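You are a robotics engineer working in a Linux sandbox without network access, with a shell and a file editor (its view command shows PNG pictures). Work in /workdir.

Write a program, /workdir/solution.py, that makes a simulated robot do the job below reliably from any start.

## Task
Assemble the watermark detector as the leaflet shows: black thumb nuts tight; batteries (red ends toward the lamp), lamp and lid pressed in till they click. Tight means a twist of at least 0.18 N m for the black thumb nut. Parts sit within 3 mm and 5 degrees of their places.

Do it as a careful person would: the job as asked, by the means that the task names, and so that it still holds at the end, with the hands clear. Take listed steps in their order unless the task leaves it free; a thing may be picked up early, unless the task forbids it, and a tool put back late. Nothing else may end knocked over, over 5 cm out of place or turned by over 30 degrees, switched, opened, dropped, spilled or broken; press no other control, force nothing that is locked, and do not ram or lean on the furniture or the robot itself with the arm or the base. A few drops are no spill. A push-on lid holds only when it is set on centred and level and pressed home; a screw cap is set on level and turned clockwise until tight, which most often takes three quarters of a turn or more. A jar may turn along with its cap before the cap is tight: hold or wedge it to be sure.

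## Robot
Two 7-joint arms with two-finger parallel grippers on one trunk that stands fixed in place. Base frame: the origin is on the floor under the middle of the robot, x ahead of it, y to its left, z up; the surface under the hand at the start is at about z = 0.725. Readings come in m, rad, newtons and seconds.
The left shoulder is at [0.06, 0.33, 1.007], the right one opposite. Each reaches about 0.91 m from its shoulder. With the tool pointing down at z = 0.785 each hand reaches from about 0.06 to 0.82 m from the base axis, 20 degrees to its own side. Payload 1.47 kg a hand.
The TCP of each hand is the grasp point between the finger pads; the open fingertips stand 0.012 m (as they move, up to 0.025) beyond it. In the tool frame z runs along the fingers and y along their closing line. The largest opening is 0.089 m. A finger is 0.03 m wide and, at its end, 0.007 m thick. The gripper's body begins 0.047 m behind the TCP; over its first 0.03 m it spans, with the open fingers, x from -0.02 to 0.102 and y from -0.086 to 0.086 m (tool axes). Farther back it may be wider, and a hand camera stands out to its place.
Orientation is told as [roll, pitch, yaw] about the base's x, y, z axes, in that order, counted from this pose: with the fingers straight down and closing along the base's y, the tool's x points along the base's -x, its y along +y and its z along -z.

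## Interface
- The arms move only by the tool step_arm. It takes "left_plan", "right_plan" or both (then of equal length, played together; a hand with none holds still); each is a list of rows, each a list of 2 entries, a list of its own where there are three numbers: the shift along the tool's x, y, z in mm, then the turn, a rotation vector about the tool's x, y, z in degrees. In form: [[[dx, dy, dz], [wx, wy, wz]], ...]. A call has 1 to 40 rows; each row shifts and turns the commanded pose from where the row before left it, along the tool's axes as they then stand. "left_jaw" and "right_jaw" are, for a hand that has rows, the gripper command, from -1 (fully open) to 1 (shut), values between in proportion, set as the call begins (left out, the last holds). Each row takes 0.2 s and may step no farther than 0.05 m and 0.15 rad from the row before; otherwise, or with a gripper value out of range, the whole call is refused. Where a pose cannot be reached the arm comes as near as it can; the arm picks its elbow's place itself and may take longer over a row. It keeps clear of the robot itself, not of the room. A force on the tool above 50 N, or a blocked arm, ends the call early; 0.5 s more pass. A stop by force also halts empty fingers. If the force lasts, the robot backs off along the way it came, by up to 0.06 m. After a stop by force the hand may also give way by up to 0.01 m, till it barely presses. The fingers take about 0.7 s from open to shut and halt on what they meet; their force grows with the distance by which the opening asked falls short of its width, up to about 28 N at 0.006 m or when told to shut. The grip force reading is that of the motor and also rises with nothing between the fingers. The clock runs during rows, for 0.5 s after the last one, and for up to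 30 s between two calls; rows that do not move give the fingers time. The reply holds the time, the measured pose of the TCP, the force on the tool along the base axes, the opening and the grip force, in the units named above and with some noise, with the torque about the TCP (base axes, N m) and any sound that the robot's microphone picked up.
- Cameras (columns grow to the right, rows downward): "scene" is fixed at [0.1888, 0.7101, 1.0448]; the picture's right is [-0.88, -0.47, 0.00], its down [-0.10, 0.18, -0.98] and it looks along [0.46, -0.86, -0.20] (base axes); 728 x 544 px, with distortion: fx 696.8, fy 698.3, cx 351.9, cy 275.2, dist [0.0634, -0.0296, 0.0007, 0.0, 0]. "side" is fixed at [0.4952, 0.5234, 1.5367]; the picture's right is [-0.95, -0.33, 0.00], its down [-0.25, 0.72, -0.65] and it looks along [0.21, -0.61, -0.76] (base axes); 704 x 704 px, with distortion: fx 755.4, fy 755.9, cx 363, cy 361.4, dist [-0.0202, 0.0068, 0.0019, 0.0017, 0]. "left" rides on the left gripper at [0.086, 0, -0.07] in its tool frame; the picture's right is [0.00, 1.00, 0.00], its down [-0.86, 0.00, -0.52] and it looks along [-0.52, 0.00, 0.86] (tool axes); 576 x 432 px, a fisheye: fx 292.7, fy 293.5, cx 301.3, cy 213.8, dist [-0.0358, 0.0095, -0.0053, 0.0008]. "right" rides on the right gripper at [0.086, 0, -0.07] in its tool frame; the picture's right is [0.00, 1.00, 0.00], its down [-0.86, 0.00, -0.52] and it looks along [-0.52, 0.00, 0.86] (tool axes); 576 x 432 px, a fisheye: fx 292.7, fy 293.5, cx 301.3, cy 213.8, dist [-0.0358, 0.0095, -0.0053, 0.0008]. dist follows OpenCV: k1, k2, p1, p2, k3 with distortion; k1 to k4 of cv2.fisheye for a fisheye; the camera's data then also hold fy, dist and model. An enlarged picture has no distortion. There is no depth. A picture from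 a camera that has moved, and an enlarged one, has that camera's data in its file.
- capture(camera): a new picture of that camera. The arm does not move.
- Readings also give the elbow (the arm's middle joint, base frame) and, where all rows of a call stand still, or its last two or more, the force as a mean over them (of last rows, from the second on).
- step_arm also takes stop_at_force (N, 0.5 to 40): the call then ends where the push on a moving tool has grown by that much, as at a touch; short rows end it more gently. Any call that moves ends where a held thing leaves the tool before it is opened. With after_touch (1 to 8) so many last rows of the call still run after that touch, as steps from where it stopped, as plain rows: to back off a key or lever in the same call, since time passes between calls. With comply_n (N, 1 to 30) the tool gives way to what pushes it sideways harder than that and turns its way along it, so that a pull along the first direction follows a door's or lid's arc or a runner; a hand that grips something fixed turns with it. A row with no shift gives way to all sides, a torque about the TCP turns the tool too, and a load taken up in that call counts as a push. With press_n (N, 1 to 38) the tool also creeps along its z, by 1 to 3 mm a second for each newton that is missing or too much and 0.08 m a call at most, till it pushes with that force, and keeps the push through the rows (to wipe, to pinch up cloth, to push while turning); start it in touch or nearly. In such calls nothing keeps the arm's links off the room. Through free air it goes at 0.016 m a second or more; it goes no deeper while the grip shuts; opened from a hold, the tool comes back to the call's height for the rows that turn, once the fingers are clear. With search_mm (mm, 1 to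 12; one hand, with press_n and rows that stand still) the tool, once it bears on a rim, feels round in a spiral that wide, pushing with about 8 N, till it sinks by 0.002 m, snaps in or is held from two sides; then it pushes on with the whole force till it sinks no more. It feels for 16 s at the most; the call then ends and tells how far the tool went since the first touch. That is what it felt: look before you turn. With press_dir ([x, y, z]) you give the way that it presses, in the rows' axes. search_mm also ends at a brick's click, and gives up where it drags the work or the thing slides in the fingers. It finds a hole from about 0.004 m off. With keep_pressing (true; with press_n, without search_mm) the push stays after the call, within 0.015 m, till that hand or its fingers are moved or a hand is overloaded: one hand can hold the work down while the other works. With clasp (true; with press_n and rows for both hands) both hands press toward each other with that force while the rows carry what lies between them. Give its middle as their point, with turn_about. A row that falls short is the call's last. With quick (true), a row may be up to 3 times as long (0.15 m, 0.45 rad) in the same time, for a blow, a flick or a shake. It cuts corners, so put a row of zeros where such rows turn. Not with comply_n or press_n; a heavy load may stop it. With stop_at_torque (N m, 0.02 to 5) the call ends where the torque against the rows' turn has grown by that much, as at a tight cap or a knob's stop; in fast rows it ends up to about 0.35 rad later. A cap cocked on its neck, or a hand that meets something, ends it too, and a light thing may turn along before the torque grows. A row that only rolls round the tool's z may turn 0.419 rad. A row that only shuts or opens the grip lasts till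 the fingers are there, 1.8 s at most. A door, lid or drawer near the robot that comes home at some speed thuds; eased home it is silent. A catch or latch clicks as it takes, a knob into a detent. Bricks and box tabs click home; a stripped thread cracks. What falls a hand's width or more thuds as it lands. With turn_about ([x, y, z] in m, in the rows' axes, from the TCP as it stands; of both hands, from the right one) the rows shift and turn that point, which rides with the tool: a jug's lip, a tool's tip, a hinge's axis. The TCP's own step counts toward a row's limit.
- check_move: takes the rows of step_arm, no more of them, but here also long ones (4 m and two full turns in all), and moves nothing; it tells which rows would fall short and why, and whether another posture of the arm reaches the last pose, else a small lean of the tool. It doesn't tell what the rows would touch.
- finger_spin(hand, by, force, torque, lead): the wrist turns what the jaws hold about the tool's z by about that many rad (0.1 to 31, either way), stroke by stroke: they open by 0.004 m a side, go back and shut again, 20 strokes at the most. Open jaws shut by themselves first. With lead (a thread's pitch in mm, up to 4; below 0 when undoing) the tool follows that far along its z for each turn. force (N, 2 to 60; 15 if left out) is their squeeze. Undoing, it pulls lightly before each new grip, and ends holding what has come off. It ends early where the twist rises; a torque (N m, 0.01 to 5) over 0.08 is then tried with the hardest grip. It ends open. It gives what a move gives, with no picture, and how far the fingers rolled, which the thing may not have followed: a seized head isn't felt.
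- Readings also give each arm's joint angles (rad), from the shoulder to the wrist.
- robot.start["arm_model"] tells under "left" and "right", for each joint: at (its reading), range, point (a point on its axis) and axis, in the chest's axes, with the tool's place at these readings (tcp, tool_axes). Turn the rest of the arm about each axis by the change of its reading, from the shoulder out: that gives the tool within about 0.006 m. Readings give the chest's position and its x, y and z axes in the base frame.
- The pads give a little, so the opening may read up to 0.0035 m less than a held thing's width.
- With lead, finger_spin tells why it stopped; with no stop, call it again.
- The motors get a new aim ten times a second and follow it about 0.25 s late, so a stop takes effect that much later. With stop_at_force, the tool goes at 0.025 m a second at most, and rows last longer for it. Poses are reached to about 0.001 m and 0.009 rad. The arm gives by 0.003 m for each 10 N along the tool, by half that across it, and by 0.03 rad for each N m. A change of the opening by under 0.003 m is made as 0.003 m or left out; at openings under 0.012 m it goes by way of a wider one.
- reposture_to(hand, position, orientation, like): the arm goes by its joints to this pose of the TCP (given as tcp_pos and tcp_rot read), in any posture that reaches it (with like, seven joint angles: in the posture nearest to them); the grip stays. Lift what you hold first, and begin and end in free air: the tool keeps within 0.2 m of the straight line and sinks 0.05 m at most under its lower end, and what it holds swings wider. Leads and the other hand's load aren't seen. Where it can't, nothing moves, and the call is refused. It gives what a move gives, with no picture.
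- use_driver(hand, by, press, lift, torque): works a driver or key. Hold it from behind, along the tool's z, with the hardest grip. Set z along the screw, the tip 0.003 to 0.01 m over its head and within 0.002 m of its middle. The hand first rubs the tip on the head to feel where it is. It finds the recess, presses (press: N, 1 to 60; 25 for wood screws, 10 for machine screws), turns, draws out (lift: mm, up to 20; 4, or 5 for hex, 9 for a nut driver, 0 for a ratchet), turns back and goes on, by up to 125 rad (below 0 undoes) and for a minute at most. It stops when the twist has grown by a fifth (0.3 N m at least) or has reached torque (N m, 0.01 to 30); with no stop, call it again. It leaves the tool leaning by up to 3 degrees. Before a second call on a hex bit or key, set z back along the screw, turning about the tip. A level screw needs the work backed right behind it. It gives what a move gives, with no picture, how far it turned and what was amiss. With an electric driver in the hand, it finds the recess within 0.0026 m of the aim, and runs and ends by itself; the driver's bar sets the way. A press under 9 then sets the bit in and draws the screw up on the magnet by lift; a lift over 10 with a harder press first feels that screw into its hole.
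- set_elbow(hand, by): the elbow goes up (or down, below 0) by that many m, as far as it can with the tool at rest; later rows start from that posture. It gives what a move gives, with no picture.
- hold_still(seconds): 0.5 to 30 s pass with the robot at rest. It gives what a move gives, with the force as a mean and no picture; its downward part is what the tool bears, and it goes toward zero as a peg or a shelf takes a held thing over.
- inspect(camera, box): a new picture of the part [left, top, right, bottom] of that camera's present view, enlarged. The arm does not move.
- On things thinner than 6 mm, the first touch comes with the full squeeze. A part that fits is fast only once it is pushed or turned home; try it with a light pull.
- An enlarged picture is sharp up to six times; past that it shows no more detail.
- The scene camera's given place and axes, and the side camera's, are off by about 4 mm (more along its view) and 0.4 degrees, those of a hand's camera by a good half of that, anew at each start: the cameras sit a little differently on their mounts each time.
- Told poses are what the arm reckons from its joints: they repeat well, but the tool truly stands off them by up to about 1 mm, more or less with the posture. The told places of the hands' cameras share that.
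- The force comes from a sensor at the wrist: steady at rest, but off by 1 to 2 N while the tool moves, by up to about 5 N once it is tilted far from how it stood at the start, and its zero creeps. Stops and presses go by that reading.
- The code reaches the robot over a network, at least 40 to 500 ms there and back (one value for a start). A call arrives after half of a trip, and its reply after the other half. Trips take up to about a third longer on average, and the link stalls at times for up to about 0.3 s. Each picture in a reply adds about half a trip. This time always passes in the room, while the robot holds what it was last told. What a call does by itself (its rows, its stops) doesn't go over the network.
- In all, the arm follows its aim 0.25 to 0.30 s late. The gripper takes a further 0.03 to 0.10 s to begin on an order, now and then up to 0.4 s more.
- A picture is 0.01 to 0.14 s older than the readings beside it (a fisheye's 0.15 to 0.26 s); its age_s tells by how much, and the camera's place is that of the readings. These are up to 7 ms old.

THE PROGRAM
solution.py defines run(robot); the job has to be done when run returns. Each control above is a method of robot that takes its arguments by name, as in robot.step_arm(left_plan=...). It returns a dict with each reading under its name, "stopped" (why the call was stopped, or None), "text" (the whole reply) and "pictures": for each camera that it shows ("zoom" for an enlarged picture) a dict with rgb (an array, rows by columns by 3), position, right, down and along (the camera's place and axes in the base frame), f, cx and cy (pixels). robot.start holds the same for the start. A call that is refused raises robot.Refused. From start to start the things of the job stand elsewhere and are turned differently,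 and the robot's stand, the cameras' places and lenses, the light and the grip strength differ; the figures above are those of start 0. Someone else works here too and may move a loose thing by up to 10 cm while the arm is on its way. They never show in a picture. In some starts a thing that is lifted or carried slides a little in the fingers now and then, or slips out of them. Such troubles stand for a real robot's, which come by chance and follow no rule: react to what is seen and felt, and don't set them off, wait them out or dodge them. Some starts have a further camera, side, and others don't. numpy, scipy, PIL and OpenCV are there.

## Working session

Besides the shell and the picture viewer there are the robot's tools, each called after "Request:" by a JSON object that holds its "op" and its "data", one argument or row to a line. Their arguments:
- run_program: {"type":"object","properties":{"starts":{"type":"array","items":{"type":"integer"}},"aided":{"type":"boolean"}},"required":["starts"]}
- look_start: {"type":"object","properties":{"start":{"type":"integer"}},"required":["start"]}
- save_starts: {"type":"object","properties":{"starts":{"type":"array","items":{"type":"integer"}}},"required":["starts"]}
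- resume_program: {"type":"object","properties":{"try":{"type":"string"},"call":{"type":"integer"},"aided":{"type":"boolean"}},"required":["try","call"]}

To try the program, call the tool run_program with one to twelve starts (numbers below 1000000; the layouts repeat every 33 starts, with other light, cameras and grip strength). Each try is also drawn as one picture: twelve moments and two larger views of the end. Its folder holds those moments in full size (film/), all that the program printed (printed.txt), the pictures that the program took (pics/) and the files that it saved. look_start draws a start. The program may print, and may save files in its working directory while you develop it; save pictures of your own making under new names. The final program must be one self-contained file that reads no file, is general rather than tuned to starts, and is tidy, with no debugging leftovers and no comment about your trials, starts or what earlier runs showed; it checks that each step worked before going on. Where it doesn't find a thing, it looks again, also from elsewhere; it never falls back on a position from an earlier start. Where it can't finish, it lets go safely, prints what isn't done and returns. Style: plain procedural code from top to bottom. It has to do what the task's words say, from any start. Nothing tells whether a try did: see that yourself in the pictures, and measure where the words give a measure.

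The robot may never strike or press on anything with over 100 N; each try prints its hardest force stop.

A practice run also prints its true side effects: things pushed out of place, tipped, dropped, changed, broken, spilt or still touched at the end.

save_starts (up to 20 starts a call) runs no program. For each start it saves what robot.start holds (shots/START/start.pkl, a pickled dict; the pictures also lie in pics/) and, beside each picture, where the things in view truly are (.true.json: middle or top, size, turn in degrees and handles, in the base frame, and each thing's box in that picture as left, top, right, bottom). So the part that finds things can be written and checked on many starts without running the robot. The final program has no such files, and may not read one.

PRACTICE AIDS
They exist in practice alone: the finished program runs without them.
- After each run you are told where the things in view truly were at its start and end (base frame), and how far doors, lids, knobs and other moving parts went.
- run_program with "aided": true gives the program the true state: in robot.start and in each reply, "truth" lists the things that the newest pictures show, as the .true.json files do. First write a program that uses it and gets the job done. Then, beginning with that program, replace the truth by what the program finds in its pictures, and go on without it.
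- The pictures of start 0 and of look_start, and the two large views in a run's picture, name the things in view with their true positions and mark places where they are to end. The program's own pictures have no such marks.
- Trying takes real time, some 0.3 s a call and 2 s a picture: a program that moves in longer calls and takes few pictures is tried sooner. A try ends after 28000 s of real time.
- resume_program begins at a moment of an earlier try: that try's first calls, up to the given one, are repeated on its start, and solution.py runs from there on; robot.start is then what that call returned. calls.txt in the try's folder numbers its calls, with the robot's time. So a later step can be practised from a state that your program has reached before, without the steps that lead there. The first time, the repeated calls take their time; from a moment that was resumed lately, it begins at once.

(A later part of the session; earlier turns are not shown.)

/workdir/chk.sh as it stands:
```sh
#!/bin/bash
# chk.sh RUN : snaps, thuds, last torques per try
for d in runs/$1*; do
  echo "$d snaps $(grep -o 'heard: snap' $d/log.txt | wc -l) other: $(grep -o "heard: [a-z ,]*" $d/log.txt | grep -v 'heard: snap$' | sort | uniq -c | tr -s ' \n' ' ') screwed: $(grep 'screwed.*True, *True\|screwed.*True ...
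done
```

Request:
{"op": "run_program", "data": {
  "starts": [221,222,223,224,225,226,227,228,229,230,231,232]
}}

```text
start 221: the program ran to its end; ended at 1332 s after 654 calls; force stops 0; side effects: none; picture: runs/046_start221/film.png
truly, at the start (base frame, m): detector base middle [0.514, -0.06, 0.758], turned 166.0 degrees; stamp plate middle [0.579, -0.288, 0.729], turned -82.0 degrees; clear acrylic block middle [0.464, -0.318, 0.735], turned -102.0 degrees; blue clamp frame middle [0.745, -0.291, 0.74], turned -101.0 degrees; green filter slide middle [0.731, 0.014, 0.756], turned -105.0 degrees; black thumb nut middle [0.62, -0.186, 0.731], turned 121.0 degrees; black thumb nut middle [0.647, -0.425, 0.731], turned -117.0 degrees; orange lamp plug middle [0.494, 0.046, 0.741], turned -84.0 degrees; battery middle [0.592, 0.224, 0.736], turned -113.0 degrees; battery middle [0.64, 0.204, 0.736], turned -113.0 degrees; grey battery lid middle [0.697, -0.069, 0.734], turned 59.0 degrees; battery rest middle [0.615, 0.214, 0.729], turned -113.0 degrees; orange index tab middle [0.52, -0.505, 0.738], turned -99.0 degrees; purple index tab middle [0.595, -0.505, 0.738], turned -81.0 degrees; filter holder middle [0.731, 0.014, 0.735], turned -15.0 degrees; frame rest middle [0.745, -0.291, 0.731], turned -101.0 degrees
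truly, at the end (base frame, m): detector base middle [0.512, -0.062, 0.758], turned 167.0 degrees; stamp plate middle [0.451, -0.048, 0.751], turned -13.0 degrees; clear acrylic block middle [0.452, -0.048, 0.765], turned -13.0 degrees; blue clamp frame middle [0.452, -0.048, 0.778], turned -13.0 degrees; green filter slide middle [0.489, -0.057, 0.768], turned -14.0 degrees; black thumb nut middle [0.443, -0.084, 0.787], turned -62.0 degrees; black thumb nut middle [0.46, -0.012, 0.787], turned 171.0 degrees; orange lamp plug middle [0.512, -0.062, 0.763], turned 167.0 degrees; battery middle [0.574, -0.066, 0.754], turned 167.0 degrees; battery middle [0.57, -0.085, 0.754], turned 167.0 degrees; grey battery lid middle [0.572, -0.076, 0.756], turned -13.0 degrees; orange index tab middle [0.52, -0.505, 0.738], turned -99.0 degrees; green index tab middle [0.52, -0.57, 0.738], turned -88.0 degrees; purple index tab middle [0.595, -0.505, 0.738], turned -81.0 degrees; red index tab middle [0.595, -0.57, 0.738], turned -83.0 degrees; comb rail middle [0.59, -0.643, 0.759], turned 0.0 degrees
[275 p2] Trouble: the right hand was stopped on its way (stopped in row 7 (right hand): the held thing left the tool; the commanded pose is now the measured one)
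[1327 p10] The detector is assembled.

start 222: the program ran to its end; ended at 967 s after 497 calls; force stops 0; side effects: none; picture: runs/046_start222/film.png
truly, at the start (base frame, m): detector base middle [0.459, 0.079, 0.758], turned 20.0 degrees; stamp plate middle [0.46, -0.136, 0.729], turned -55.0 degrees; clear acrylic block middle [0.357, -0.169, 0.735], turned -96.0 degrees; blue clamp frame middle [0.599, -0.07, 0.74], turned -63.0 degrees; green filter slide middle [0.614, 0.291, 0.756], turned -115.0 degrees; black thumb nut middle [0.576, -0.146, 0.731], turned 3.0 degrees; black thumb nut middle [0.463, -0.038, 0.731], turned 83.0 degrees; orange lamp plug middle [0.628, 0.127, 0.741], turned -95.0 degrees; battery middle [0.446, 0.324, 0.736], turned -79.0 degrees; battery middle [0.497, 0.334, 0.736], turned -79.0 degrees; grey battery lid middle [0.366, 0.239, 0.734], turned 11.0 degrees; battery rest middle [0.47, 0.329, 0.729], turned -79.0 degrees; frame rest middle [0.599, -0.07, 0.731], turned -63.0 degrees; filter holder middle [0.614, 0.291, 0.735], turned -25.0 degrees; purple index tab middle [0.495, -0.355, 0.738], turned -81.0 degrees; orange index tab middle [0.42, -0.355, 0.738], turned -99.0 degrees
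truly, at the end (base frame, m): detector base middle [0.457, 0.078, 0.758], turned 19.0 degrees; stamp plate middle [0.516, 0.098, 0.751], turned 19.0 degrees; clear acrylic block middle [0.516, 0.098, 0.765], turned -161.0 degrees; blue clamp frame middle [0.517, 0.099, 0.778], turned -161.0 degrees; green filter slide middle [0.48, 0.085, 0.768], turned 19.0 degrees; black thumb nut middle [0.504, 0.133, 0.787], turned -4.0 degrees; black thumb nut middle [0.529, 0.064, 0.787], turned 3.0 degrees; orange lamp plug middle [0.458, 0.078, 0.763], turned 20.0 degrees; battery middle [0.403, 0.049, 0.754], turned 20.0 degrees; battery middle [0.396, 0.066, 0.754], turned 20.0 degrees; grey battery lid middle [0.399, 0.058, 0.756], turned -161.0 degrees; green index tab middle [0.42, -0.42, 0.738], turned -88.0 degrees; comb rail middle [0.49, -0.493, 0.759], turned 0.0 degrees; orange index tab middle [0.42, -0.355, 0.738], turned -99.0 degrees; comb rail middle [0.49, -0.537, 0.759], turned 0.0 degrees; red index tab middle [0.495, -0.42, 0.738], turned -83.0 degrees
[81 p0] Trouble: the right hand was stopped on its way (stopped in row 9 (right hand): the held thing left the tool; the commanded pose is now the measured one)
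[963 p10] The detector is assembled.

start 223: the program ran to its end; ended at 883 s after 480 calls; force stops 0; side effects: none; picture: runs/046_start223/film.png
truly, at the start (base frame, m): detector base middle [0.659, -0.007, 0.758], turned -95.0 degrees; stamp plate middle [0.559, -0.158, 0.729], turned -87.0 degrees; clear acrylic block middle [0.671, -0.284, 0.735], turned -75.0 degrees; blue clamp frame middle [0.673, -0.196, 0.74], turned -71.0 degrees; green filter slide middle [0.668, 0.265, 0.756], turned -91.0 degrees; black thumb nut middle [0.545, -0.066, 0.731], turned -90.0 degrees; black thumb nut middle [0.446, -0.079, 0.731], turned -149.0 degrees; orange lamp plug middle [0.627, 0.156, 0.741], turned -32.0 degrees; battery middle [0.743, 0.31, 0.736], turned -64.0 degrees; battery middle [0.79, 0.333, 0.736], turned -64.0 degrees; grey battery lid middle [0.47, 0.074, 0.734], turned -25.0 degrees; filter holder middle [0.668, 0.265, 0.735], turned -1.0 degrees; battery rest middle [0.766, 0.321, 0.729], turned -64.0 degrees; orange index tab middle [0.52, -0.405, 0.738], turned -99.0 degrees; frame rest middle [0.673, -0.196, 0.731], turned -71.0 degrees; purple index tab middle [0.595, -0.405, 0.738], turned -81.0 degrees
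truly, at the end (base frame, m): detector base middle [0.659, -0.007, 0.758], turned -95.0 degrees; stamp plate middle [0.653, -0.069, 0.751], turned -95.0 degrees; clear acrylic block middle [0.653, -0.069, 0.765], turned -96.0 degrees; blue clamp frame middle [0.652, -0.069, 0.778], turned -95.0 degrees; green filter slide middle [0.657, -0.031, 0.768], turned -95.0 degrees; black thumb nut middle [0.69, -0.073, 0.787], turned -160.0 degrees; black thumb nut middle [0.616, -0.066, 0.787], turned -162.0 degrees; orange lamp plug middle [0.659, -0.008, 0.763], turned -95.0 degrees; battery middle [0.655, 0.055, 0.754], turned -96.0 degrees; battery middle [0.674, 0.053, 0.754], turned -95.0 degrees; grey battery lid middle [0.664, 0.054, 0.756], turned 84.0 degrees; green index tab middle [0.52, -0.47, 0.738], turned -88.0 degrees; orange index tab middle [0.52, -0.405, 0.738], turned -99.0 degrees; comb rail middle [0.59, -0.543, 0.759], turned 0.0 degrees; red index tab middle [0.595, -0.47, 0.738], turned -83.0 degrees; purple index tab middle [0.595, -0.405, 0.738], turned -81.0 degrees
[879 p10] The detector is assembled.

start 224: the program ran to its end; ended at 944 s after 533 calls; force stops 0; side effects: none; picture: runs/046_start224/film.png
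truly, at the start (base frame, m): detector base middle [0.582, -0.09, 0.758], turned 179.0 degrees; stamp plate middle [0.407, -0.169, 0.729], turned -60.0 degrees; clear acrylic block middle [0.596, -0.389, 0.735], turned -82.0 degrees; blue clamp frame middle [0.625, -0.286, 0.74], turned -118.0 degrees; green filter slide middle [0.645, 0.02, 0.756], turned -93.0 degrees; black thumb nut middle [0.732, -0.36, 0.731], turned -52.0 degrees; black thumb nut middle [0.503, -0.407, 0.731], turned 15.0 degrees; orange lamp plug middle [0.542, 0.053, 0.741], turned -38.0 degrees; battery middle [0.651, 0.169, 0.736], turned -81.0 degrees; battery middle [0.702, 0.177, 0.736], turned -81.0 degrees; grey battery lid middle [0.453, 0.068, 0.734], turned 36.0 degrees; frame rest middle [0.625, -0.286, 0.731], turned -118.0 degrees; orange index tab middle [0.47, -0.505, 0.738], turned -99.0 degrees; purple index tab middle [0.545, -0.505, 0.738], turned -81.0 degrees; blue index tab middle [0.62, -0.505, 0.738], turned -98.0 degrees; green index tab middle [0.47, -0.57, 0.738], turned -88.0 degrees
truly, at the end (base frame, m): detector base middle [0.58, -0.091, 0.758], turned 179.0 degrees; stamp plate middle [0.518, -0.09, 0.751], turned -1.0 degrees; clear acrylic block middle [0.518, -0.09, 0.765], turned -1.0 degrees; blue clamp frame middle [0.517, -0.09, 0.778], turned 179.0 degrees; green filter slide middle [0.557, -0.09, 0.768], turned -1.0 degrees; black thumb nut middle [0.517, -0.127, 0.787], turned -92.0 degrees; black thumb nut middle [0.518, -0.053, 0.787], turned -87.0 degrees; orange lamp plug middle [0.58, -0.091, 0.763], turned 179.0 degrees; battery middle [0.642, -0.082, 0.754], turned 179.0 degrees; battery middle [0.642, -0.101, 0.754], turned 179.0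 degrees; grey battery lid middle [0.642, -0.091, 0.756], turned -1.0 degrees; orange index tab middle [0.47, -0.505, 0.738], turned -99.0 degrees; green index tab middle [0.47, -0.57, 0.738], turned -88.0 degrees; purple index tab middle [0.545, -0.505, 0.738], turned -81.0 degrees; red index tab middle [0.545, -0.57, 0.738], turned -83.0 degrees; comb rail middle [0.54, -0.643, 0.759], turned 0.0 degrees
[197 p3] Trouble: the right hand was stopped on its way (stopped in row 7 (right hand): the held thing left the tool; the commanded pose is now the measured one)
[940 p10] The detector is assembled.

start 225: the program ran to its end; ended at 1129 s after 664 calls; force stops 0; side effects: none; picture: runs/046_start225/film.png
truly, at the start (base frame, m): detector base middle [0.583, -0.127, 0.758], turned 153.0 degrees; stamp plate middle [0.552, -0.306, 0.729], turned -66.0 degrees; clear acrylic block middle [0.53, -0.409, 0.735], turned -100.0 degrees; blue clamp frame middle [0.748, -0.349, 0.74], turned -86.0 degrees; green filter slide middle [0.759, -0.028, 0.756], turned -92.0 degrees; black thumb nut middle [0.753, -0.213, 0.731], turned 71.0 degrees; black thumb nut middle [0.684, -0.416, 0.731], turned -12.0 degrees; orange lamp plug middle [0.587, 0.075, 0.741], turned -47.0 degrees; battery middle [0.72, 0.174, 0.736], turned -109.0 degrees; battery middle [0.769, 0.156, 0.736], turned -109.0 degrees; grey battery lid middle [0.509, 0.034, 0.734], turned -157.0 degrees; battery rest middle [0.743, 0.165, 0.729], turned -109.0 degrees; filter holder middle [0.759, -0.028, 0.735], turned -2.0 degrees; orange index tab middle [0.57, -0.555, 0.738], turned -99.0 degrees; purple index tab middle [0.645, -0.555, 0.738], turned -81.0 degrees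; frame rest middle [0.748, -0.349, 0.731], turned -86.0 degrees
truly, at the end (base frame, m): detector base middle [0.583, -0.11, 0.758], turned -117.0 degrees; stamp plate middle [0.555, -0.165, 0.751], turned 63.0 degrees; clear acrylic block middle [0.555, -0.165, 0.765], turned 63.0 degrees; blue clamp frame middle [0.554, -0.166, 0.778], turned -117.0 degrees; green filter slide middle [0.572, -0.131, 0.768], turned -117.0 degrees; black thumb nut middle [0.588, -0.182, 0.787], turned 4.0 degrees; black thumb nut middle [0.522, -0.149, 0.787], turned -174.0 degrees; orange lamp plug middle [0.583, -0.11, 0.763], turned -117.0 degrees; battery middle [0.603, -0.051, 0.754], turned -117.0 degrees; battery middle [0.619, -0.059, 0.754], turned -117.0 degrees; grey battery lid middle [0.611, -0.055, 0.756], turned -117.0 degrees; orange index tab middle [0.57, -0.555, 0.738], turned -99.0 degrees; green index tab middle [0.57, -0.62, 0.738], turned -88.0 degrees; purple index tab middle [0.645, -0.555, 0.738], turned -81.0 degrees; red index tab middle [0.645, -0.62, 0.738], turned -83.0 degrees; comb rail middle [0.64, -0.693, 0.759], turned 0.0 degrees
[117 p0] Trouble: the right hand was stopped on its way (stopped in row 5 (right hand): the held thing left the tool; the commanded pose is now the measured one)
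[203 p1] Trouble: the clear acrylic block is not where it was
[226 p1] Trouble: the right hand was stopped on its way (stopped in row 9 (right hand): the held thing left the tool; the commanded pose is now the measured one)
[356 p3] Trouble: the right hand was stopped on its way (stopped in row 11 (right hand): the held thing left the tool; the commanded pose is now the measured one)
[1125 p10] The detector is assembled.

start 226: the program ran to its end; ended at 927 s after 521 calls; force stops 0; side effects: none; picture: runs/046_start226/film.png
truly, at the start (base frame, m): detector base middle [0.537, 0.057, 0.758], turned -144.0 degrees; stamp plate middle [0.483, -0.115, 0.729], turned -50.0 degrees; clear acrylic block middle [0.618, -0.261, 0.735], turned -117.0 degrees; blue clamp frame middle [0.658, -0.172, 0.74], turned -72.0 degrees; green filter slide middle [0.729, 0.248, 0.756], turned -78.0 degrees; black thumb nut middle [0.66, -0.331, 0.731], turned -140.0 degrees; black thumb nut middle [0.715, -0.031, 0.731], turned 99.0 degrees; orange lamp plug middle [0.697, 0.17, 0.741], turned -49.0 degrees; battery middle [0.543, 0.292, 0.736], turned -63.0 degrees; battery middle [0.589, 0.316, 0.736], turned -63.0 degrees; grey battery lid middle [0.715, 0.072, 0.734], turned 28.0 degrees; battery rest middle [0.565, 0.304, 0.729], turned -63.0 degrees; filter holder middle [0.729, 0.248, 0.735], turned 12.0 degrees; frame rest middle [0.658, -0.172, 0.731], turned -72.0 degrees; orange index tab middle [0.52, -0.405, 0.738], turned -99.0 degrees; purple index tab middle [0.595, -0.405, 0.738], turned -82.0 degrees
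truly, at the end (base frame, m): detector base middle [0.535, 0.056, 0.758], turned -145.0 degrees; stamp plate middle [0.484, 0.021, 0.751], turned 35.0 degrees; clear acrylic block middle [0.484, 0.021, 0.765], turned 35.0 degrees; blue clamp frame middle [0.484, 0.02, 0.778], turned 35.0 degrees; green filter slide middle [0.516, 0.043, 0.768], turned -145.0 degrees; black thumb nut middle [0.462, 0.051, 0.787], turned 66.0 degrees; black thumb nut middle [0.505, -0.01, 0.787], turned -55.0 degrees; orange lamp plug middle [0.535, 0.056, 0.763], turned -145.0 degrees; battery middle [0.58, 0.099, 0.754], turned -145.0 degrees; battery middle [0.591, 0.083, 0.754], turned -145.0 degrees; grey battery lid middle [0.585, 0.091, 0.756], turned 35.0 degrees; green index tab middle [0.52, -0.47, 0.738], turned -88.0 degrees; orange index tab middle [0.52, -0.405, 0.738], turned -99.0 degrees; comb rail middle [0.59, -0.543, 0.759], turned 0.0 degrees; red index tab middle [0.595, -0.47, 0.738], turned -83.0 degrees; purple index tab middle [0.595, -0.405, 0.738], turned -82.0 degrees
[76 p0] Trouble: the right hand was stopped on its way (stopped in row 7 (right hand): the held thing left the tool; the commanded pose is now the measured one)
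[923 p10] The detector is assembled.

start 227: the program ran to its end; ended at 3484 s after 838 calls; force stops 0; side effects: none; picture: runs/046_start227/film.png
truly, at the start (base frame, m): detector base middle [0.658, -0.099, 0.758], turned 133.0 degrees; stamp plate middle [0.463, -0.184, 0.729], turned -115.0 degrees; clear acrylic block middle [0.494, -0.349, 0.735], turned -98.0 degrees; blue clamp frame middle [0.676, -0.325, 0.74], turned -75.0 degrees; green filter slide middle [0.728, 0.096, 0.756], turned -126.0 degrees; black thumb nut middle [0.56, -0.343, 0.731], turned -62.0 degrees; black thumb nut middle [0.713, -0.433, 0.731], turned 48.0 degrees; orange lamp plug middle [0.53, 0.119, 0.741], turned -81.0 degrees; battery middle [0.593, 0.227, 0.736], turned -108.0 degrees; battery middle [0.643, 0.211, 0.736], turned -108.0 degrees; grey battery lid middle [0.49, -0.056, 0.734], turned -127.0 degrees; orange index tab middle [0.52, -0.505, 0.738], turned -99.0 degrees
truly, at the end (base frame, m): detector base middle [0.599, -0.02, 0.758], turned 103.0 degrees; stamp plate middle [0.594, 0.038, 0.767], turned 2.0 degrees; clear acrylic block middle [0.494, -0.349, 0.735], turned -98.0 degrees; blue clamp frame middle [0.676, -0.325, 0.74], turned -75.0 degrees; green filter slide middle [0.728, 0.096, 0.756], turned -126.0 degrees; black thumb nut middle [0.56, -0.343, 0.731], turned -62.0 degrees; black thumb nut middle [0.713, -0.433, 0.731], turned 48.0 degrees; orange lamp plug middle [0.53, 0.119, 0.741], turned -81.0 degrees; battery middle [0.593, 0.227, 0.736], turned -108.0 degrees; battery middle [0.643, 0.211, 0.736], turned -108.0 degrees; grey battery lid middle [0.49, -0.056, 0.734], turned -127.0 degrees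; orange index tab middle [0.52, -0.505, 0.738], turned -99.0 degrees; green index tab middle [0.52, -0.57, 0.738], turned -88.0 degrees; purple index tab middle [0.595, -0.505, 0.738], turned -81.0 degrees; red index tab middle [0.595, -0.57, 0.738], turned -83.0 degrees; comb rail middle [0.59, -0.643, 0.759], turned 0.0 degrees
[134 p0] Trouble: the right hand was stopped on its way (stopped in row 28 (right hand): the held thing left the tool; the commanded pose is now the measured one)
[709 p0] Trouble: found no stamp plate
[1238 p0] Trouble: found no stamp plate
[1785 p0] Trouble: found no stamp plate
[2358 p0] Trouble: found no stamp plate
[2945 p0] Trouble: found no stamp plate
[3466 p0] Trouble: found no stamp plate
[3466 p0] Not done: stamp plate, clear acrylic block, blue clamp frame, black thumb nut, black thumb nut, green filter slide, orange lamp plug, battery, battery, grey battery lid

start 228: the program ran to its end; ended at 899 s after 522 calls; force stops 0; side effects: none; picture: runs/046_start228/film.png
truly, at the start (base frame, m): detector base middle [0.702, -0.023, 0.758], turned -96.0 degrees; stamp plate middle [0.523, -0.156, 0.729], turned -77.0 degrees; clear acrylic block middle [0.676, -0.19, 0.735], turned -86.0 degrees; blue clamp frame middle [0.783, -0.189, 0.74], turned -72.0 degrees; green filter slide middle [0.766, 0.181, 0.756], turned -80.0 degrees; black thumb nut middle [0.605, -0.176, 0.731], turned -36.0 degrees; black thumb nut middle [0.668, -0.279, 0.731], turned -7.0 degrees; orange lamp plug middle [0.669, 0.169, 0.741], turned -73.0 degrees; battery middle [0.67, 0.263, 0.736], turned -93.0 degrees; battery middle [0.722, 0.26, 0.736], turned -93.0 degrees; grey battery lid middle [0.52, -0.051,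 0.734], turned 100.0 degrees; battery rest middle [0.695, 0.262, 0.729], turned -93.0 degrees; orange index tab middle [0.57, -0.455, 0.738], turned -99.0 degrees; purple index tab middle [0.645, -0.455, 0.738], turned -81.0 degrees; filter holder middle [0.766, 0.181, 0.735], turned 10.0 degrees; green index tab middle [0.57, -0.52, 0.738], turned -88.0 degrees
truly, at the end (base frame, m): detector base middle [0.644, -0.007, 0.758], turned -96.0 degrees; stamp plate middle [0.638, -0.069, 0.751], turned -96.0 degrees; clear acrylic block middle [0.638, -0.069, 0.765], turned -96.0 degrees; blue clamp frame middle [0.638, -0.069, 0.778], turned -96.0 degrees; green filter slide middle [0.642, -0.031, 0.768], turned -96.0 degrees; black thumb nut middle [0.675, -0.073, 0.787], turned 175.0 degrees; black thumb nut middle [0.601, -0.066, 0.787], turned -114.0 degrees; orange lamp plug middle [0.644, -0.008, 0.763], turned -96.0 degrees; battery middle [0.66, 0.053, 0.754], turned -96.0 degrees; battery middle [0.641, 0.055, 0.754], turned -96.0 degrees; grey battery lid middle [0.651, 0.053, 0.758], turned 84.0 degrees; orange index tab middle [0.57, -0.455, 0.738], turned -99.0 degrees; green index tab middle [0.57, -0.52, 0.738], turned -88.0 degrees; purple index tab middle [0.645, -0.455, 0.738], turned -81.0 degrees; red index tab middle [0.645, -0.52, 0.738], turned -83.0 degrees; comb rail middle [0.64, -0.593, 0.759], turned 0.0 degrees
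[90 p0] Trouble: the stamp plate is not where it was
[894 p10] The detector is assembled.

start 229: the program ran to its end; ended at 957 s after 537 calls; force stops 0; side effects: none; picture: runs/046_start229/film.png
truly, at the start (base frame, m): detector base middle [0.6, 0.04, 0.758], turned 63.0 degrees; stamp plate middle [0.528, -0.21, 0.729], turned -107.0 degrees; clear acrylic block middle [0.529, -0.298, 0.735], turned -127.0 degrees; blue clamp frame middle [0.67, -0.179, 0.74], turned -63.0 degrees; green filter slide middle [0.643, 0.204, 0.756], turned -85.0 degrees; black thumb nut middle [0.414, -0.009, 0.731], turned 156.0 degrees; black thumb nut middle [0.681, -0.263, 0.731], turned -130.0 degrees; orange lamp plug middle [0.555, 0.224, 0.741], turned -40.0 degrees; battery middle [0.701, 0.29, 0.736], turned -100.0 degrees; battery middle [0.752, 0.281, 0.736], turned -100.0 degrees; grey battery lid middle [0.439, 0.119, 0.734], turned 15.0 degrees; frame rest middle [0.67, -0.179, 0.731], turned -63.0 degrees; orange index tab middle [0.47, -0.405, 0.738], turned -99.0 degrees; purple index tab middle [0.545, -0.405, 0.738], turned -82.0 degrees
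truly, at the end (base frame, m): detector base middle [0.58, 0.021, 0.758], turned 91.0 degrees; stamp plate middle [0.579, 0.083, 0.751], turned -89.0 degrees; clear acrylic block middle [0.579, 0.083, 0.765], turned -89.0 degrees; blue clamp frame middle [0.579, 0.084, 0.778], turned -89.0 degrees; green filter slide middle [0.579, 0.044, 0.768], turned 91.0 degrees; black thumb nut middle [0.616, 0.084, 0.787], turned 115.0 degrees; black thumb nut middle [0.542, 0.082, 0.787], turned 100.0 degrees; orange lamp plug middle [0.58, 0.021, 0.763], turned 92.0 degrees; battery middle [0.591, -0.041, 0.754], turned 91.0 degrees; battery middle [0.572, -0.041, 0.754], turned 91.0 degrees; grey battery lid middle [0.582, -0.04, 0.758], turned 91.0 degrees; green index tab middle [0.47, -0.47, 0.738], turned -88.0 degrees; orange index tab middle [0.47, -0.405, 0.738], turned -99.0 degrees; comb rail middle [0.54, -0.543, 0.759], turned 0.0 degrees; red index tab middle [0.545, -0.47, 0.738], turned -83.0 degrees; purple index tab middle [0.545, -0.405, 0.738], turned -82.0 degrees
[377 p4] Trouble: the fingers did not close on the black thumb nut
[390 p4] Trouble: the black thumb nut is not where it was
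[952 p10] The detector is assembled.

start 230: the program ran to its end; ended at 1081 s after 551 calls; force stops 0; side effects: none; picture: runs/046_start230/film.png
truly, at the start (base frame, m): detector base middle [0.552, 0.05, 0.758], turned -177.0 degrees; stamp plate middle [0.486, -0.15, 0.729], turned -109.0 degrees; clear acrylic block middle [0.595, -0.306, 0.735], turned -79.0 degrees; blue clamp frame middle [0.643, -0.221, 0.74], turned -115.0 degrees; green filter slide middle [0.666, 0.155, 0.756], turned -87.0 degrees; black thumb nut middle [0.409, 0.009, 0.731], turned -11.0 degrees; black thumb nut middle [0.593, -0.13, 0.731], turned -37.0 degrees; orange lamp plug middle [0.568, 0.167, 0.741], turned -84.0 degrees; battery middle [0.641, 0.224, 0.736], turned -59.0 degrees; battery middle [0.686, 0.251, 0.736], turned -59.0 degrees; grey battery lid middle [0.495, 0.22, 0.734], turned 161.0 degrees; frame rest middle [0.643, -0.221, 0.731], turned -115.0 degrees; purple index tab middle [0.545, -0.455, 0.738], turned -81.0 degrees; blue index tab middle [0.62, -0.455, 0.738], turned -98.0 degrees; orange index tab middle [0.47, -0.455, 0.738], turned -99.0 degrees; leaflet middle [0.84, -0.08, 0.858], turned -85.0 degrees
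truly, at the end (base frame, m): detector base middle [0.552, 0.049, 0.758], turned -178.0 degrees; stamp plate middle [0.489, 0.047, 0.751], turned -178.0 degrees; clear acrylic block middle [0.489, 0.047, 0.765], turned 2.0 degrees; blue clamp frame middle [0.489, 0.046, 0.778], turned 2.0 degrees; green filter slide middle [0.528, 0.048, 0.768], turned -178.0 degrees; black thumb nut middle [0.491, 0.01, 0.787], turned -147.0 degrees; black thumb nut middle [0.488, 0.084, 0.787], turned -98.0 degrees; orange lamp plug middle [0.551, 0.049, 0.763], turned -178.0 degrees; battery middle [0.613, 0.042, 0.754], turned -177.0 degrees; battery middle [0.613, 0.061, 0.754], turned -178.0 degrees; grey battery lid middle [0.613, 0.051, 0.756], turned -178.0 degrees; orange index tab middle [0.47, -0.455, 0.738], turned -99.0 degrees; green index tab middle [0.47, -0.52, 0.738], turned -88.0 degrees; purple index tab middle [0.545, -0.455, 0.738], turned -81.0 degrees; red index tab middle [0.545, -0.52, 0.738], turned -83.0 degrees; comb rail middle [0.54, -0.593, 0.759], turned 0.0 degrees
[1077 p10] The detector is assembled.

start 231: the program ran to its end; ended at 996 s after 538 calls; force stops 0; side effects: none; picture: runs/046_start231/film.png
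truly, at the start (base frame, m): detector base middle [0.709, -0.027, 0.758], turned 61.0 degrees; stamp plate middle [0.616, -0.217, 0.729], turned -77.0 degrees; clear acrylic block middle [0.681, -0.345, 0.735], turned -122.0 degrees; blue clamp frame middle [0.719, -0.244, 0.74], turned -86.0 degrees; green filter slide middle [0.753, 0.147, 0.756], turned -100.0 degrees; black thumb nut middle [0.537, -0.147, 0.731], turned -176.0 degrees; black thumb nut middle [0.508, 0.021, 0.731], turned -127.0 degrees; orange lamp plug middle [0.591, 0.143, 0.741], turned -43.0 degrees; battery middle [0.72, 0.258, 0.736], turned -118.0 degrees; battery middle [0.767, 0.234, 0.736], turned -118.0 degrees; grey battery lid middle [0.511, 0.117, 0.734], turned 26.0 degrees; orange index tab middle [0.57, -0.455, 0.738], turned -99.0 degrees; frame rest middle [0.719, -0.244, 0.731], turned -86.0 degrees; purple index tab middle [0.645, -0.455, 0.738], turned -81.0 degrees; green index tab middle [0.57, -0.52, 0.738], turned -88.0 degrees; filter holder middle [0.753, 0.147, 0.735], turned -10.0 degrees
truly, at the end (base frame, m): detector base middle [0.613, -0.007, 0.758], turned 105.0 degrees; stamp plate middle [0.597, 0.054, 0.751], turned -75.0 degrees; clear acrylic block middle [0.597, 0.054, 0.765], turned -75.0 degrees; blue clamp frame middle [0.598, 0.053, 0.778], turned -75.0 degrees; green filter slide middle [0.606, 0.016, 0.768], turned -75.0 degrees; black thumb nut middle [0.561, 0.044, 0.787], turned 25.0 degrees; black thumb nut middle [0.632, 0.063, 0.787], turned -123.0 degrees; orange lamp plug middle [0.613, -0.006, 0.763], turned 105.0 degrees; battery middle [0.638, -0.063, 0.754], turned 105.0 degrees; battery middle [0.62, -0.068, 0.754], turned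 105.0 degrees; grey battery lid middle [0.629, -0.066, 0.756], turned -75.0 degrees; orange index tab middle [0.57, -0.455, 0.738], turned -99.0 degrees; green index tab middle [0.57, -0.52, 0.738], turned -88.0 degrees; purple index tab middle [0.645, -0.455, 0.738], turned -81.0 degrees; red index tab middle [0.645, -0.52, 0.738], turned -83.0 degrees; comb rail middle [0.64, -0.593, 0.759], turned 0.0 degrees
[992 p10] The detector is assembled.

start 232: the program ran to its end; ended at 1067 s after 539 calls; force stops 0; side effects: none; picture: runs/046_start232/film.png
truly, at the start (base frame, m): detector base middle [0.687, -0.065, 0.758], turned -70.0 degrees; stamp plate middle [0.57, -0.269, 0.729], turned -87.0 degrees; clear acrylic block middle [0.581, -0.35, 0.735], turned -120.0 degrees; blue clamp frame middle [0.709, -0.32, 0.74], turned -116.0 degrees; green filter slide middle [0.762, 0.109, 0.756], turned -108.0 degrees; black thumb nut middle [0.912, -0.363, 0.731], turned -142.0 degrees; black thumb nut middle [0.77, -0.217, 0.731], turned -145.0 degrees; orange lamp plug middle [0.665, 0.118, 0.741], turned -77.0 degrees; battery middle [0.657, 0.235, 0.736], turned -96.0 degrees; battery middle [0.709, 0.23, 0.736], turned -96.0 degrees; grey battery lid middle [0.523, 0.052, 0.734], turned -156.0 degrees; orange index tab middle [0.57, -0.505, 0.738], turned -99.0 degrees; frame rest middle [0.709, -0.32, 0.731], turned -116.0 degrees; purple index tab middle [0.645, -0.505, 0.738], turned -81.0 degrees; green index tab middle [0.57, -0.57, 0.738], turned -88.0 degrees
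truly, at the end (base frame, m): detector base middle [0.647, -0.02, 0.758], turned -85.0 degrees; stamp plate middle [0.653, -0.082, 0.751], turned -85.0 degrees; clear acrylic block middle [0.653, -0.082, 0.765], turned -85.0 degrees; blue clamp frame middle [0.652, -0.082, 0.778], turned -84.0 degrees; green filter slide middle [0.649, -0.044, 0.768], turned -85.0 degrees; black thumb nut middle [0.689, -0.079, 0.787], turned 127.0 degrees; black thumb nut middle [0.615, -0.086, 0.787], turned -22.0 degrees; orange lamp plug middle [0.647, -0.021, 0.763], turned -85.0 degrees; battery middle [0.632, 0.04, 0.754], turned -85.0 degrees; battery middle [0.651, 0.042, 0.754], turned -85.0 degrees; grey battery lid middle [0.641, 0.041, 0.756], turned -85.0 degrees; orange index tab middle [0.57, -0.505, 0.738], turned -99.0 degrees; green index tab middle [0.57, -0.57, 0.738], turned -88.0 degrees; purple index tab middle [0.645, -0.505, 0.738], turned -81.0 degrees; red index tab middle [0.645, -0.57, 0.738], turned -83.0 degrees; comb rail middle [0.64, -0.643, 0.759], turned 0.0 degrees
[814 p5] Trouble: the green filter slide lies otherwise than it seemed
[1062 p10] The detector is assembled.
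```

```bash
cd /workdir; ./chk.sh 046; sed 's/np.float64//g; s/array//g; s/  */ /g' runs/046_start227/log.txt | cut -c1-260 | awk '/STEP 0/{f=1} f' | head -70
```

```text
runs/046_start221 snaps 4 other:  screwed: 10.23/True 6.52/True 0.27/True  lowers 30 real 1389
runs/046_start222 snaps 4 other:  1 heard: thud  screwed: 4.13/True 4.72/True 0.02/True  lowers 15 real 1044
runs/046_start223 snaps 4 other:  screwed: 4.70/True 5.52/True 0.20/True  lowers 16 real 958.
runs/046_start224 snaps 4 other:  1 heard: thud  screwed: 7.03/True 6.89/True 0.10/True  lowers 14 real 1103
runs/046_start225 snaps 4 other:  1 heard: thud  screwed: 6.08/True 8.13/True 0.03/True  lowers 22 real 1251
runs/046_start226 snaps 4 other:  1 heard: thud  screwed: 7.04/True 7.04/True 0.00/True  lowers 16 real 1055
runs/046_start227 snaps 0 other:  screwed:  lowers 0 real 3499
runs/046_start228 snaps 4 other:  screwed: 4.45/True 4.96/True 0.12/True  lowers 19 real 1005
runs/046_start229 snaps 4 other:  screwed: 6.61/True 3.90/True 0.02/True  lowers 17 real 1069
runs/046_start230 snaps 4 other:  screwed: 4.54/True 3.55/True 0.03/True  lowers 26 real 1194
runs/046_start231 snaps 4 other:  screwed: 6.76/True 5.03/True 0.22/True  lowers 17 real 1143
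runs/046_start232 snaps 4 other:  screwed: 4.76/True 5.35/True 0.03/True  lowers 19 real 1144
[108 #56] STEP 0 stamp plate
[108 #56] CHECKPOINT 0 call 56
[108 #56] way ('right', (0.6), 'w', 40, 'grip', ([ 0. , -0. , 21.39, 127.29, 127.29, 0. ]), 'part', ([ 462.93, -183.85, 729. ]), 'goal', None)
[108 #56] calibrated right ['right'] [ 1.7 1.76 2.79 0.12 0.02 -0.01]
[119 #59] sight v034_sight stamp plate [0.95 0.95] at [ 463.11 -183.8 729.09] 65 base None
[125 #62] closed tcp [ 463.7 -183.8 750.5] F [0.0, 0.0, -0.1] T [0.0, 0.0, 0.0] gap 0.0399 gf 27.5 j7 -2.25
[134 #64] play right 33 {} tcp [582.4 35.6 873.4] F [-0.2, -0.7, -0.1] T [0.12, -0.03, 0.01] gap 0.0 gf 21.6 j7 0.36 ['stopped in row 28 (right hand): the held thing left the tool; the commanded pose is now the measured one']
[134 #64] PRINT Trouble: the right hand was stopped on its way (stopped in row 28 (right hand): the held thing left the tool; the commanded pose is now the measured one)
[138 #67] STEP 0 stamp plate
[147 #70] wide v035_wide
[171 #78] calibrated left ['right', 'left'] [ 0.93 1.06 -0.12 0.03 -0.11 -0.07]
[181 #82] fathom ['v036_fathom', 'v037_fathom'] stamp plate [827.7 162.9] score 0.3292 (([835.31, 158.34, 729. ]), 'up', ([ 0., 0., -1.]), 'heading', 8)
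[181 #82] calibrated left ['right', 'left'] [ 0.93 1.06 -0.12 0.03 -0.11 -0.07]
[202 #86] fathom ['v038_fathom', 'v039_fathom'] stamp plate [845.2 15.4] score 0.3749 (([833.42, -6.44, 744.04]), 'up', ([-0.82, -0.05, 0.57]), 'heading', 1)
[202 #86] calibrated left ['right', 'left'] [ 0.93 1.06 -0.12 0.03 -0.11 -0.07]
[221 #90] fathom ['v040_fathom', 'v041_fathom'] stamp plate [585.76 41.49] score 0.2703 (([594.09, 40.29, 781.08]), 'up', ([ 0.09, -0.67, 0.74]), 'heading', -78)
[234 #92] wide v042_wide
[234 #92] calibrated left ['right', 'left'] [ 0.93 1.06 -0.12 0.03 -0.11 -0.07]
[244 #96] fathom ['v043_fathom', 'v044_fathom'] stamp plate [827.7 165.4] score 0.2142 (([826.27, 142.32, 749. ]), 'up', ([-0., 1., 0.]), 'heading', 98)
[244 #96] calibrated left ['right', 'left'] [ 0.93 1.06 -0.12 0.03 -0.11 -0.07]
[265 #100] fathom ['v045_fathom', 'v046_fathom'] stamp plate [577.7 50.4] score 0.2181 (([589.49, 67.91, 785.81]), 'up', ([-0.71, -0.31, -0.63]), 'heading', 49)
[278 #102] wide v047_wide
[282 #104] wide v048_wide
[282 #104] calibrated left ['right', 'left'] [ 0.93 1.06 -0.12 0.03 -0.11 -0.07]
[292 #108] fathom ['v049_fathom', 'v050_fathom'] stamp plate [602.5 22.5] score 0.1575 (([588.53, 34.6 , 784.39]), 'up', ([-0.79, 0.43, -0.44]), 'heading', 139)
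[292 #108] calibrated left ['right', 'left'] [ 0.93 1.06 -0.12 0.03 -0.11 -0.07]
[311 #112] fathom ['v051_fathom', 'v052_fathom'] stamp plate [530. -75.] score 0.1111 (([539.28, -77.88, 745.8 ]), 'up', ([ 0.34, -0.5 , -0.79]), 'heading', -176)
[330 #115] wide v053_wide
[330 #115] calibrated right ['right', 'left'] [ 1.7 1.76 2.79 0.12 0.02 -0.01]
[340 #119] fathom ['v054_fathom', 'v055_fathom'] stamp plate [ 885. -222.5] score 0.1983 (([ 897.71, -217.25, 799.99]), 'up', ([-0.39, -0.86, -0.33]), 'heading', -38)
[358 #121] wide v056_wide
[358 #121] calibrated right ['right', 'left'] [ 1.7 1.76 2.79 0.12 0.02 -0.01]
[371 #125] fathom ['v057_fathom', 'v058_fathom'] stamp plate [ 840. -640.] score 0.2161 (([ 863.03, -661.18, 729. ]), 'up', ([ 0., 0., -1.]), 'heading', 90)
[371 #125] calibrated right ['right', 'left'] [ 1.7 1.76 2.79 0.12 0.02 -0.01]
[401 #129] fathom ['v059_fathom', 'v060_fathom'] stamp plate [605. 82.5] score 0.0977 (([630.53, 76.03, 749. ]), 'up', ([0., 1., 0.]), 'heading', 115)
[421 #132] wide v061_wide
[421 #132] calibrated left ['right', 'left'] [ 0.93 1.06 -0.12 0.03 -0.11 -0.07]
[430 #136] fathom ['v062_fathom', 'v063_fathom'] stamp plate [852.5 5. ] score 0.1636 (([855.19, 9.45, 729. ]), 'up', ([0., 0., 1.]), 'heading', 8)
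[446 #138] wide v064_wide
[446 #138] calibrated left ['right', 'left'] [ 0.93 1.06 -0.12 0.03 -0.11 -0.07]
[455 #142] fathom ['v065_fathom', 'v066_fathom'] stamp plate [497.5 55. ] score 0.0499 (([519.9 , 87.39, 750.71]), 'up', ([ 1. , 0.04, -0.05]), 'heading', 51)
[473 #145] wide v067_wide
[473 #145] calibrated right ['right', 'left'] [ 1.7 1.76 2.79 0.12 0.02 -0.01]
[482 #149] fathom ['v068_fathom', 'v069_fathom'] stamp plate [532.5 -85. ] score 0.1242 (([515.58, -76.31, 749. ]), 'up', ([0., 1., 0.]), 'heading', 40)
[482 #149] calibrated right ['right', 'left'] [ 1.7 1.76 2.79 0.12 0.02 -0.01]
[501 #153] fathom ['v070_fathom', 'v071_fathom'] stamp plate [ 590. -295.] score 0.0532 (([ 575.76, -320.68, 745. ]), 'up', ([ 1., -0., 0.]), 'heading', 82)
[515 #155] wide v072_wide
[515 #155] calibrated right ['right', 'left'] [ 1.7 1.76 2.79 0.12 0.02 -0.01]
[524 #159] fathom ['v073_fathom', 'v074_fathom'] stamp plate [ 887.5 -227.5] score 0.3278 (([ 889.31, -209.47, 729. ]), 'up', ([ 0., 0., -1.]), 'heading', 8)
[524 #159] calibrated right ['right', 'left'] [ 1.7 1.76 2.79 0.12 0.02 -0.01]
[547 #163] fathom ['v075_fathom', 'v076_fathom'] stamp plate [857.5 -67.5] score 0.2315 (([884.34, -62.51, 745. ]), 'up', ([ 1., 0., -0.]), 'heading', 4)
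[571 #166] wide v077_wide
[571 #166] calibrated left ['right', 'left'] [ 0.93 1.06 -0.12 0.03 -0.11 -0.07]
[575 #167] UNWIND [2.798, -0.578, -2.126, 1.897, -0.588, 1.0, 0.201]
[582 #170] unwound [0.082, 0.122, 0.016, 1.78, -0.005, 1.241, 0.185]
[591 #174] fathom ['v078_fathom', 'v079_fathom'] stamp plate [502.5 70. ] score 0.0895 (([513.04, 84.31, 749. ]), 'up', ([ 0., -1., 0.]), 'heading', 79)
[591 #174] calibrated left ['right', 'left'] [ 0.93 1.06 -0.12 0.03 -0.11 -0.07]
[610 #178] fathom ['v080_fathom', 'v081_fathom'] stamp plate [587.5 180. ] score 0.0509 (([582.99, 189.42, 749. ]), 'up', ([0., 1., 0.]), 'heading', -80)
[624 #180] wide v082_wide
[624 #180] calibrated left ['right', 'left'] [ 0.93 1.06 -0.12 0.03 -0.11 -0.07]
[633 #184] fathom ['v083_fathom', 'v084_fathom'] stamp plate [695. 27.5] score 0.0707 (([683.49, -17.23, 747.62]), 'up', ([-0.83, -0.25, 0.5 ]), 'heading', -109)
[652 #187] wide v085_wide
[652 #187] calibrated right ['right', 'left'] [ 1.7 1.76 2.79 0.12 0.02 -0.01]
[662 #191] fathom ['v086_fathom', 'v087_fathom'] stamp plate [ 797.5 -700. ] score 0.3691 (([ 802.96, -683.85, 729. ]), 'up', ([ 0., 0., -1.]), 'heading', 0)
[678 #193] wide v088_wide
[678 #193] calibrated right ['right', 'left'] [ 1.7 1.76 2.79 0.12 0.02 -0.01]
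[687 #197] fathom ['v089_fathom', 'v090_fathom'] stamp plate [ 525. -392.5] score 0.0824 (([ 528.15, -382.54, 751.09]), 'up', ([ 0.99, -0.04, 0.09]), 'heading', -88)
[687 #197] calibrated right ['right', 'left'] [ 1.7 1.76 2.79 0.12 0.02 -0.01]
[709 #201] fathom ['v091_fathom', 'v092_fathom'] stamp plate [ 477.5 -532.5] score 0.0544 (([ 492.32, -548.4 , 749. ]), 'up', ([0., 1., 0.]), 'heading', 152)
[709 #201] PRINT Trouble: found no stamp plate
```

View /workdir/runs/046_start227/film.png

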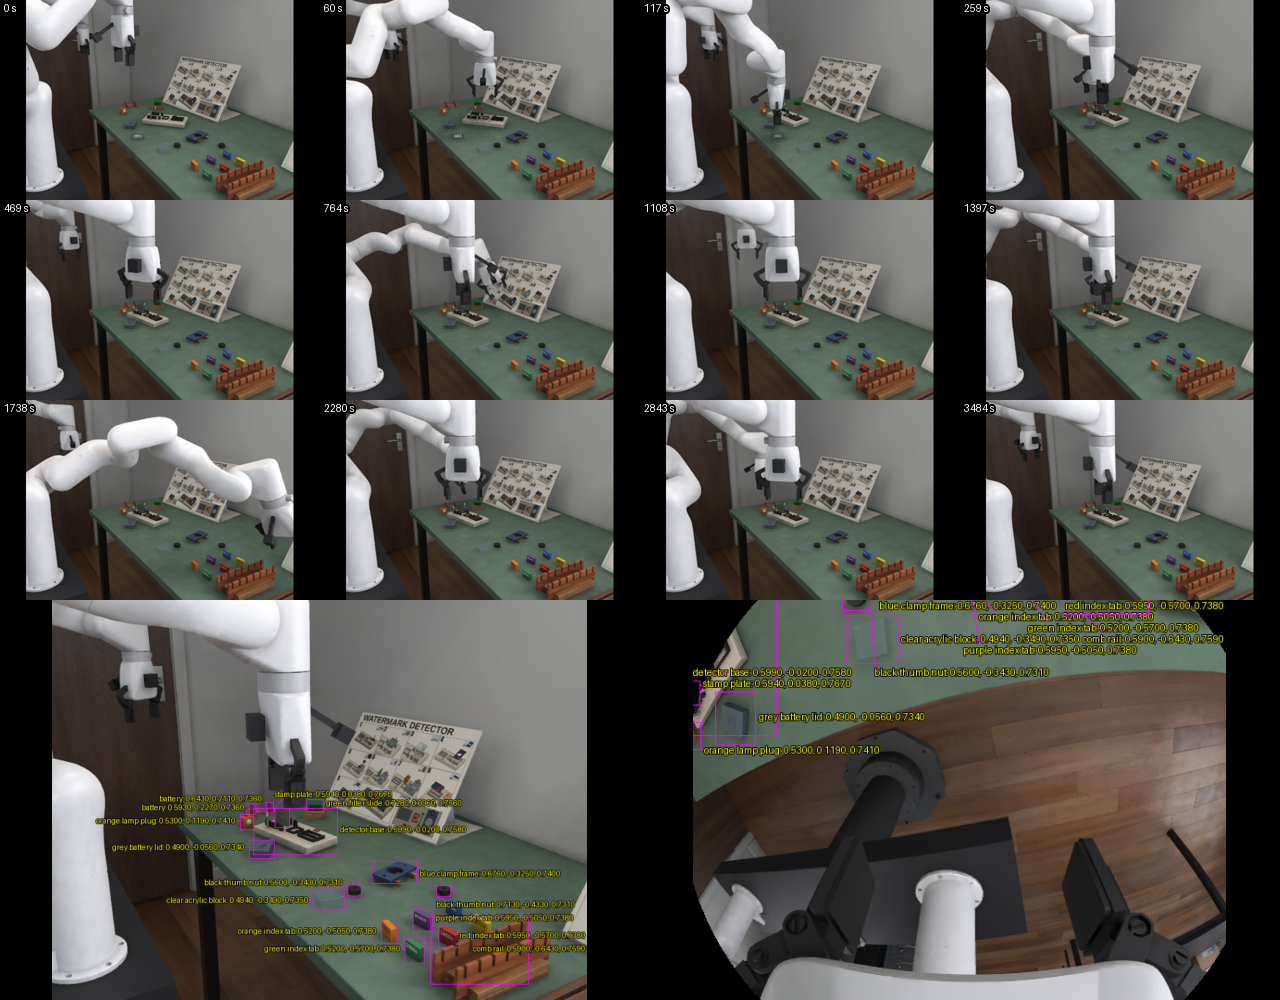

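```bash
cd /workdir; cat mont.py | head -20; python3 mont.py /tmp/m.png 3 1 0 runs/046_start227/v040_fathom.jpg runs/046_start227/v041_fathom.jpg runs/046_start227/v045_fathom.jpg runs/046_start227/v046_fathom.jpg runs/046_start227/v049_fathom.jpg runs/046_start227/v050_fathom.jpg; cat off.py; cat dv.py
```

```text
import sys,cv2,numpy as np
# usage: mont.py out cols scale rot files...
out,cols,sc,rot=sys.argv[1],int(sys.argv[2]),float(sys.argv[3]),int(sys.argv[4])
ims=[cv2.imread(f) for f in sys.argv[5:]]
if rot: ims=[cv2.rotate(i,cv2.ROTATE_180) for i in ims]
ims=[cv2.resize(i,None,fx=sc,fy=sc,interpolation=cv2.INTER_AREA if sc<1 else cv2.INTER_CUBIC) for i in ims]
H=max(i.shape[0] for i in ims);W=max(i.shape[1] for i in ims)
rows=(len(ims)+cols-1)//cols
M=np.zeros((rows*H,cols*W,3),np.uint8)
for k,(i,f) in enumerate(zip(ims,sys.argv[5:])):
    y,x=k//cols*H,k%cols*W; M[y:y+i.shape[0],x:x+i.shape[1]]=i
    cv2.putText(M,f.split('/')[-1][:-4],(x+3,y+12),0,0.45,(0,255,255),1)
cv2.imwrite(out,M)
exec(open('/workdir/dv.py').read())
_x=open('/workdir/src/x_debug.py').read()
exec(_x[_x.index('def freeze'):_x.index('def checkpoint')])
def restore(path):
    d=thaw(pickle.load(open('/workdir/runs/'+path,'rb')))
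    world.fastened, world.handled, world.dismissed = set(), set(), []
    vars(world).update(d['world']); world.seatings={}; world.failed=[]
def picture():
    im=np.stack([world.bare*120,(room_map(surroundings()+assembly(0))>0)*200,world.paper*150],-1).astype(np.uint8)
    for j,x in enumerate(world.leaflets):
        if x<1.09: im[int((x-MAP_LOW[0])/MAP_STEP),j]=255
    im[footprint(assembly(0))]=(255,0,255)
    im[footprint(surroundings())]=(0,0,255)
    return im[::-1,::-1]
import glob,pickle,json,time,sys
exec(''.join(open(f).read() for f in sorted(glob.glob('/workdir/src/[a-g]_*.py'))))
np.set_printoptions(precision=2, suppress=True, linewidth=250)
ALL={t.name:t for t in (BASE,STAMP,BLOCK,FRAME,NUT,FILTER,LAMP,BATTERY,LID)}
def load(f):
    d=pickle.load(open(f,'rb')); pic=dict(d['pic']); pic['rgb']=cv2.imdecode(pic['rgb'],1)
    v=make_view(pic,d['tool'],d['gap'],d['mount'],d['tint']); d['items']=[(ALL[n],T) for n,T in d['items']]
    return v,SimpleNamespace(**d)
def six(T): return untwist(T)*np.repeat([1000,57.3],3)
def draw(view,items,others=[],gamma=0.7):
    im=(255*(view.rgb[...,::-1]/255)**gamma).astype(np.uint8).copy()
    for th,T in items:
        seen=outline(th,T,view,[o for o in others if o[0] is not th.solids]+[view.hand])
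        if seen.count<3: continue
        _,_,off,found,px=find_edges(view,seen,0.6*MM)
        for a,o,f in zip(pixels(view,seen.place),off,found): cv2.circle(im,(int(a[0]*16),int(a[1]*16)),16,(0,255,0) if f and abs(o)<max(.35*MM,.8*px) else (0,0,255),-1,cv2.LINE_AA,4)
    return im
def montage(ims,cols,out='/tmp/m.png',sc=1):
    H=max(i.shape[0] for i in ims);W=max(i.shape[1] for i in ims)
    M=np.zeros(((len(ims)+cols-1)//cols*H,cols*W,3),np.uint8)
    for k,i in enumerate(ims): M[k//cols*H:k//cols*H+i.shape[0],k%cols*W:k%cols*W+i.shape[1]]=i
    cv2.imwrite(out,cv2.resize(M,None,fx=sc,fy=sc,interpolation=cv2.INTER_AREA))
```

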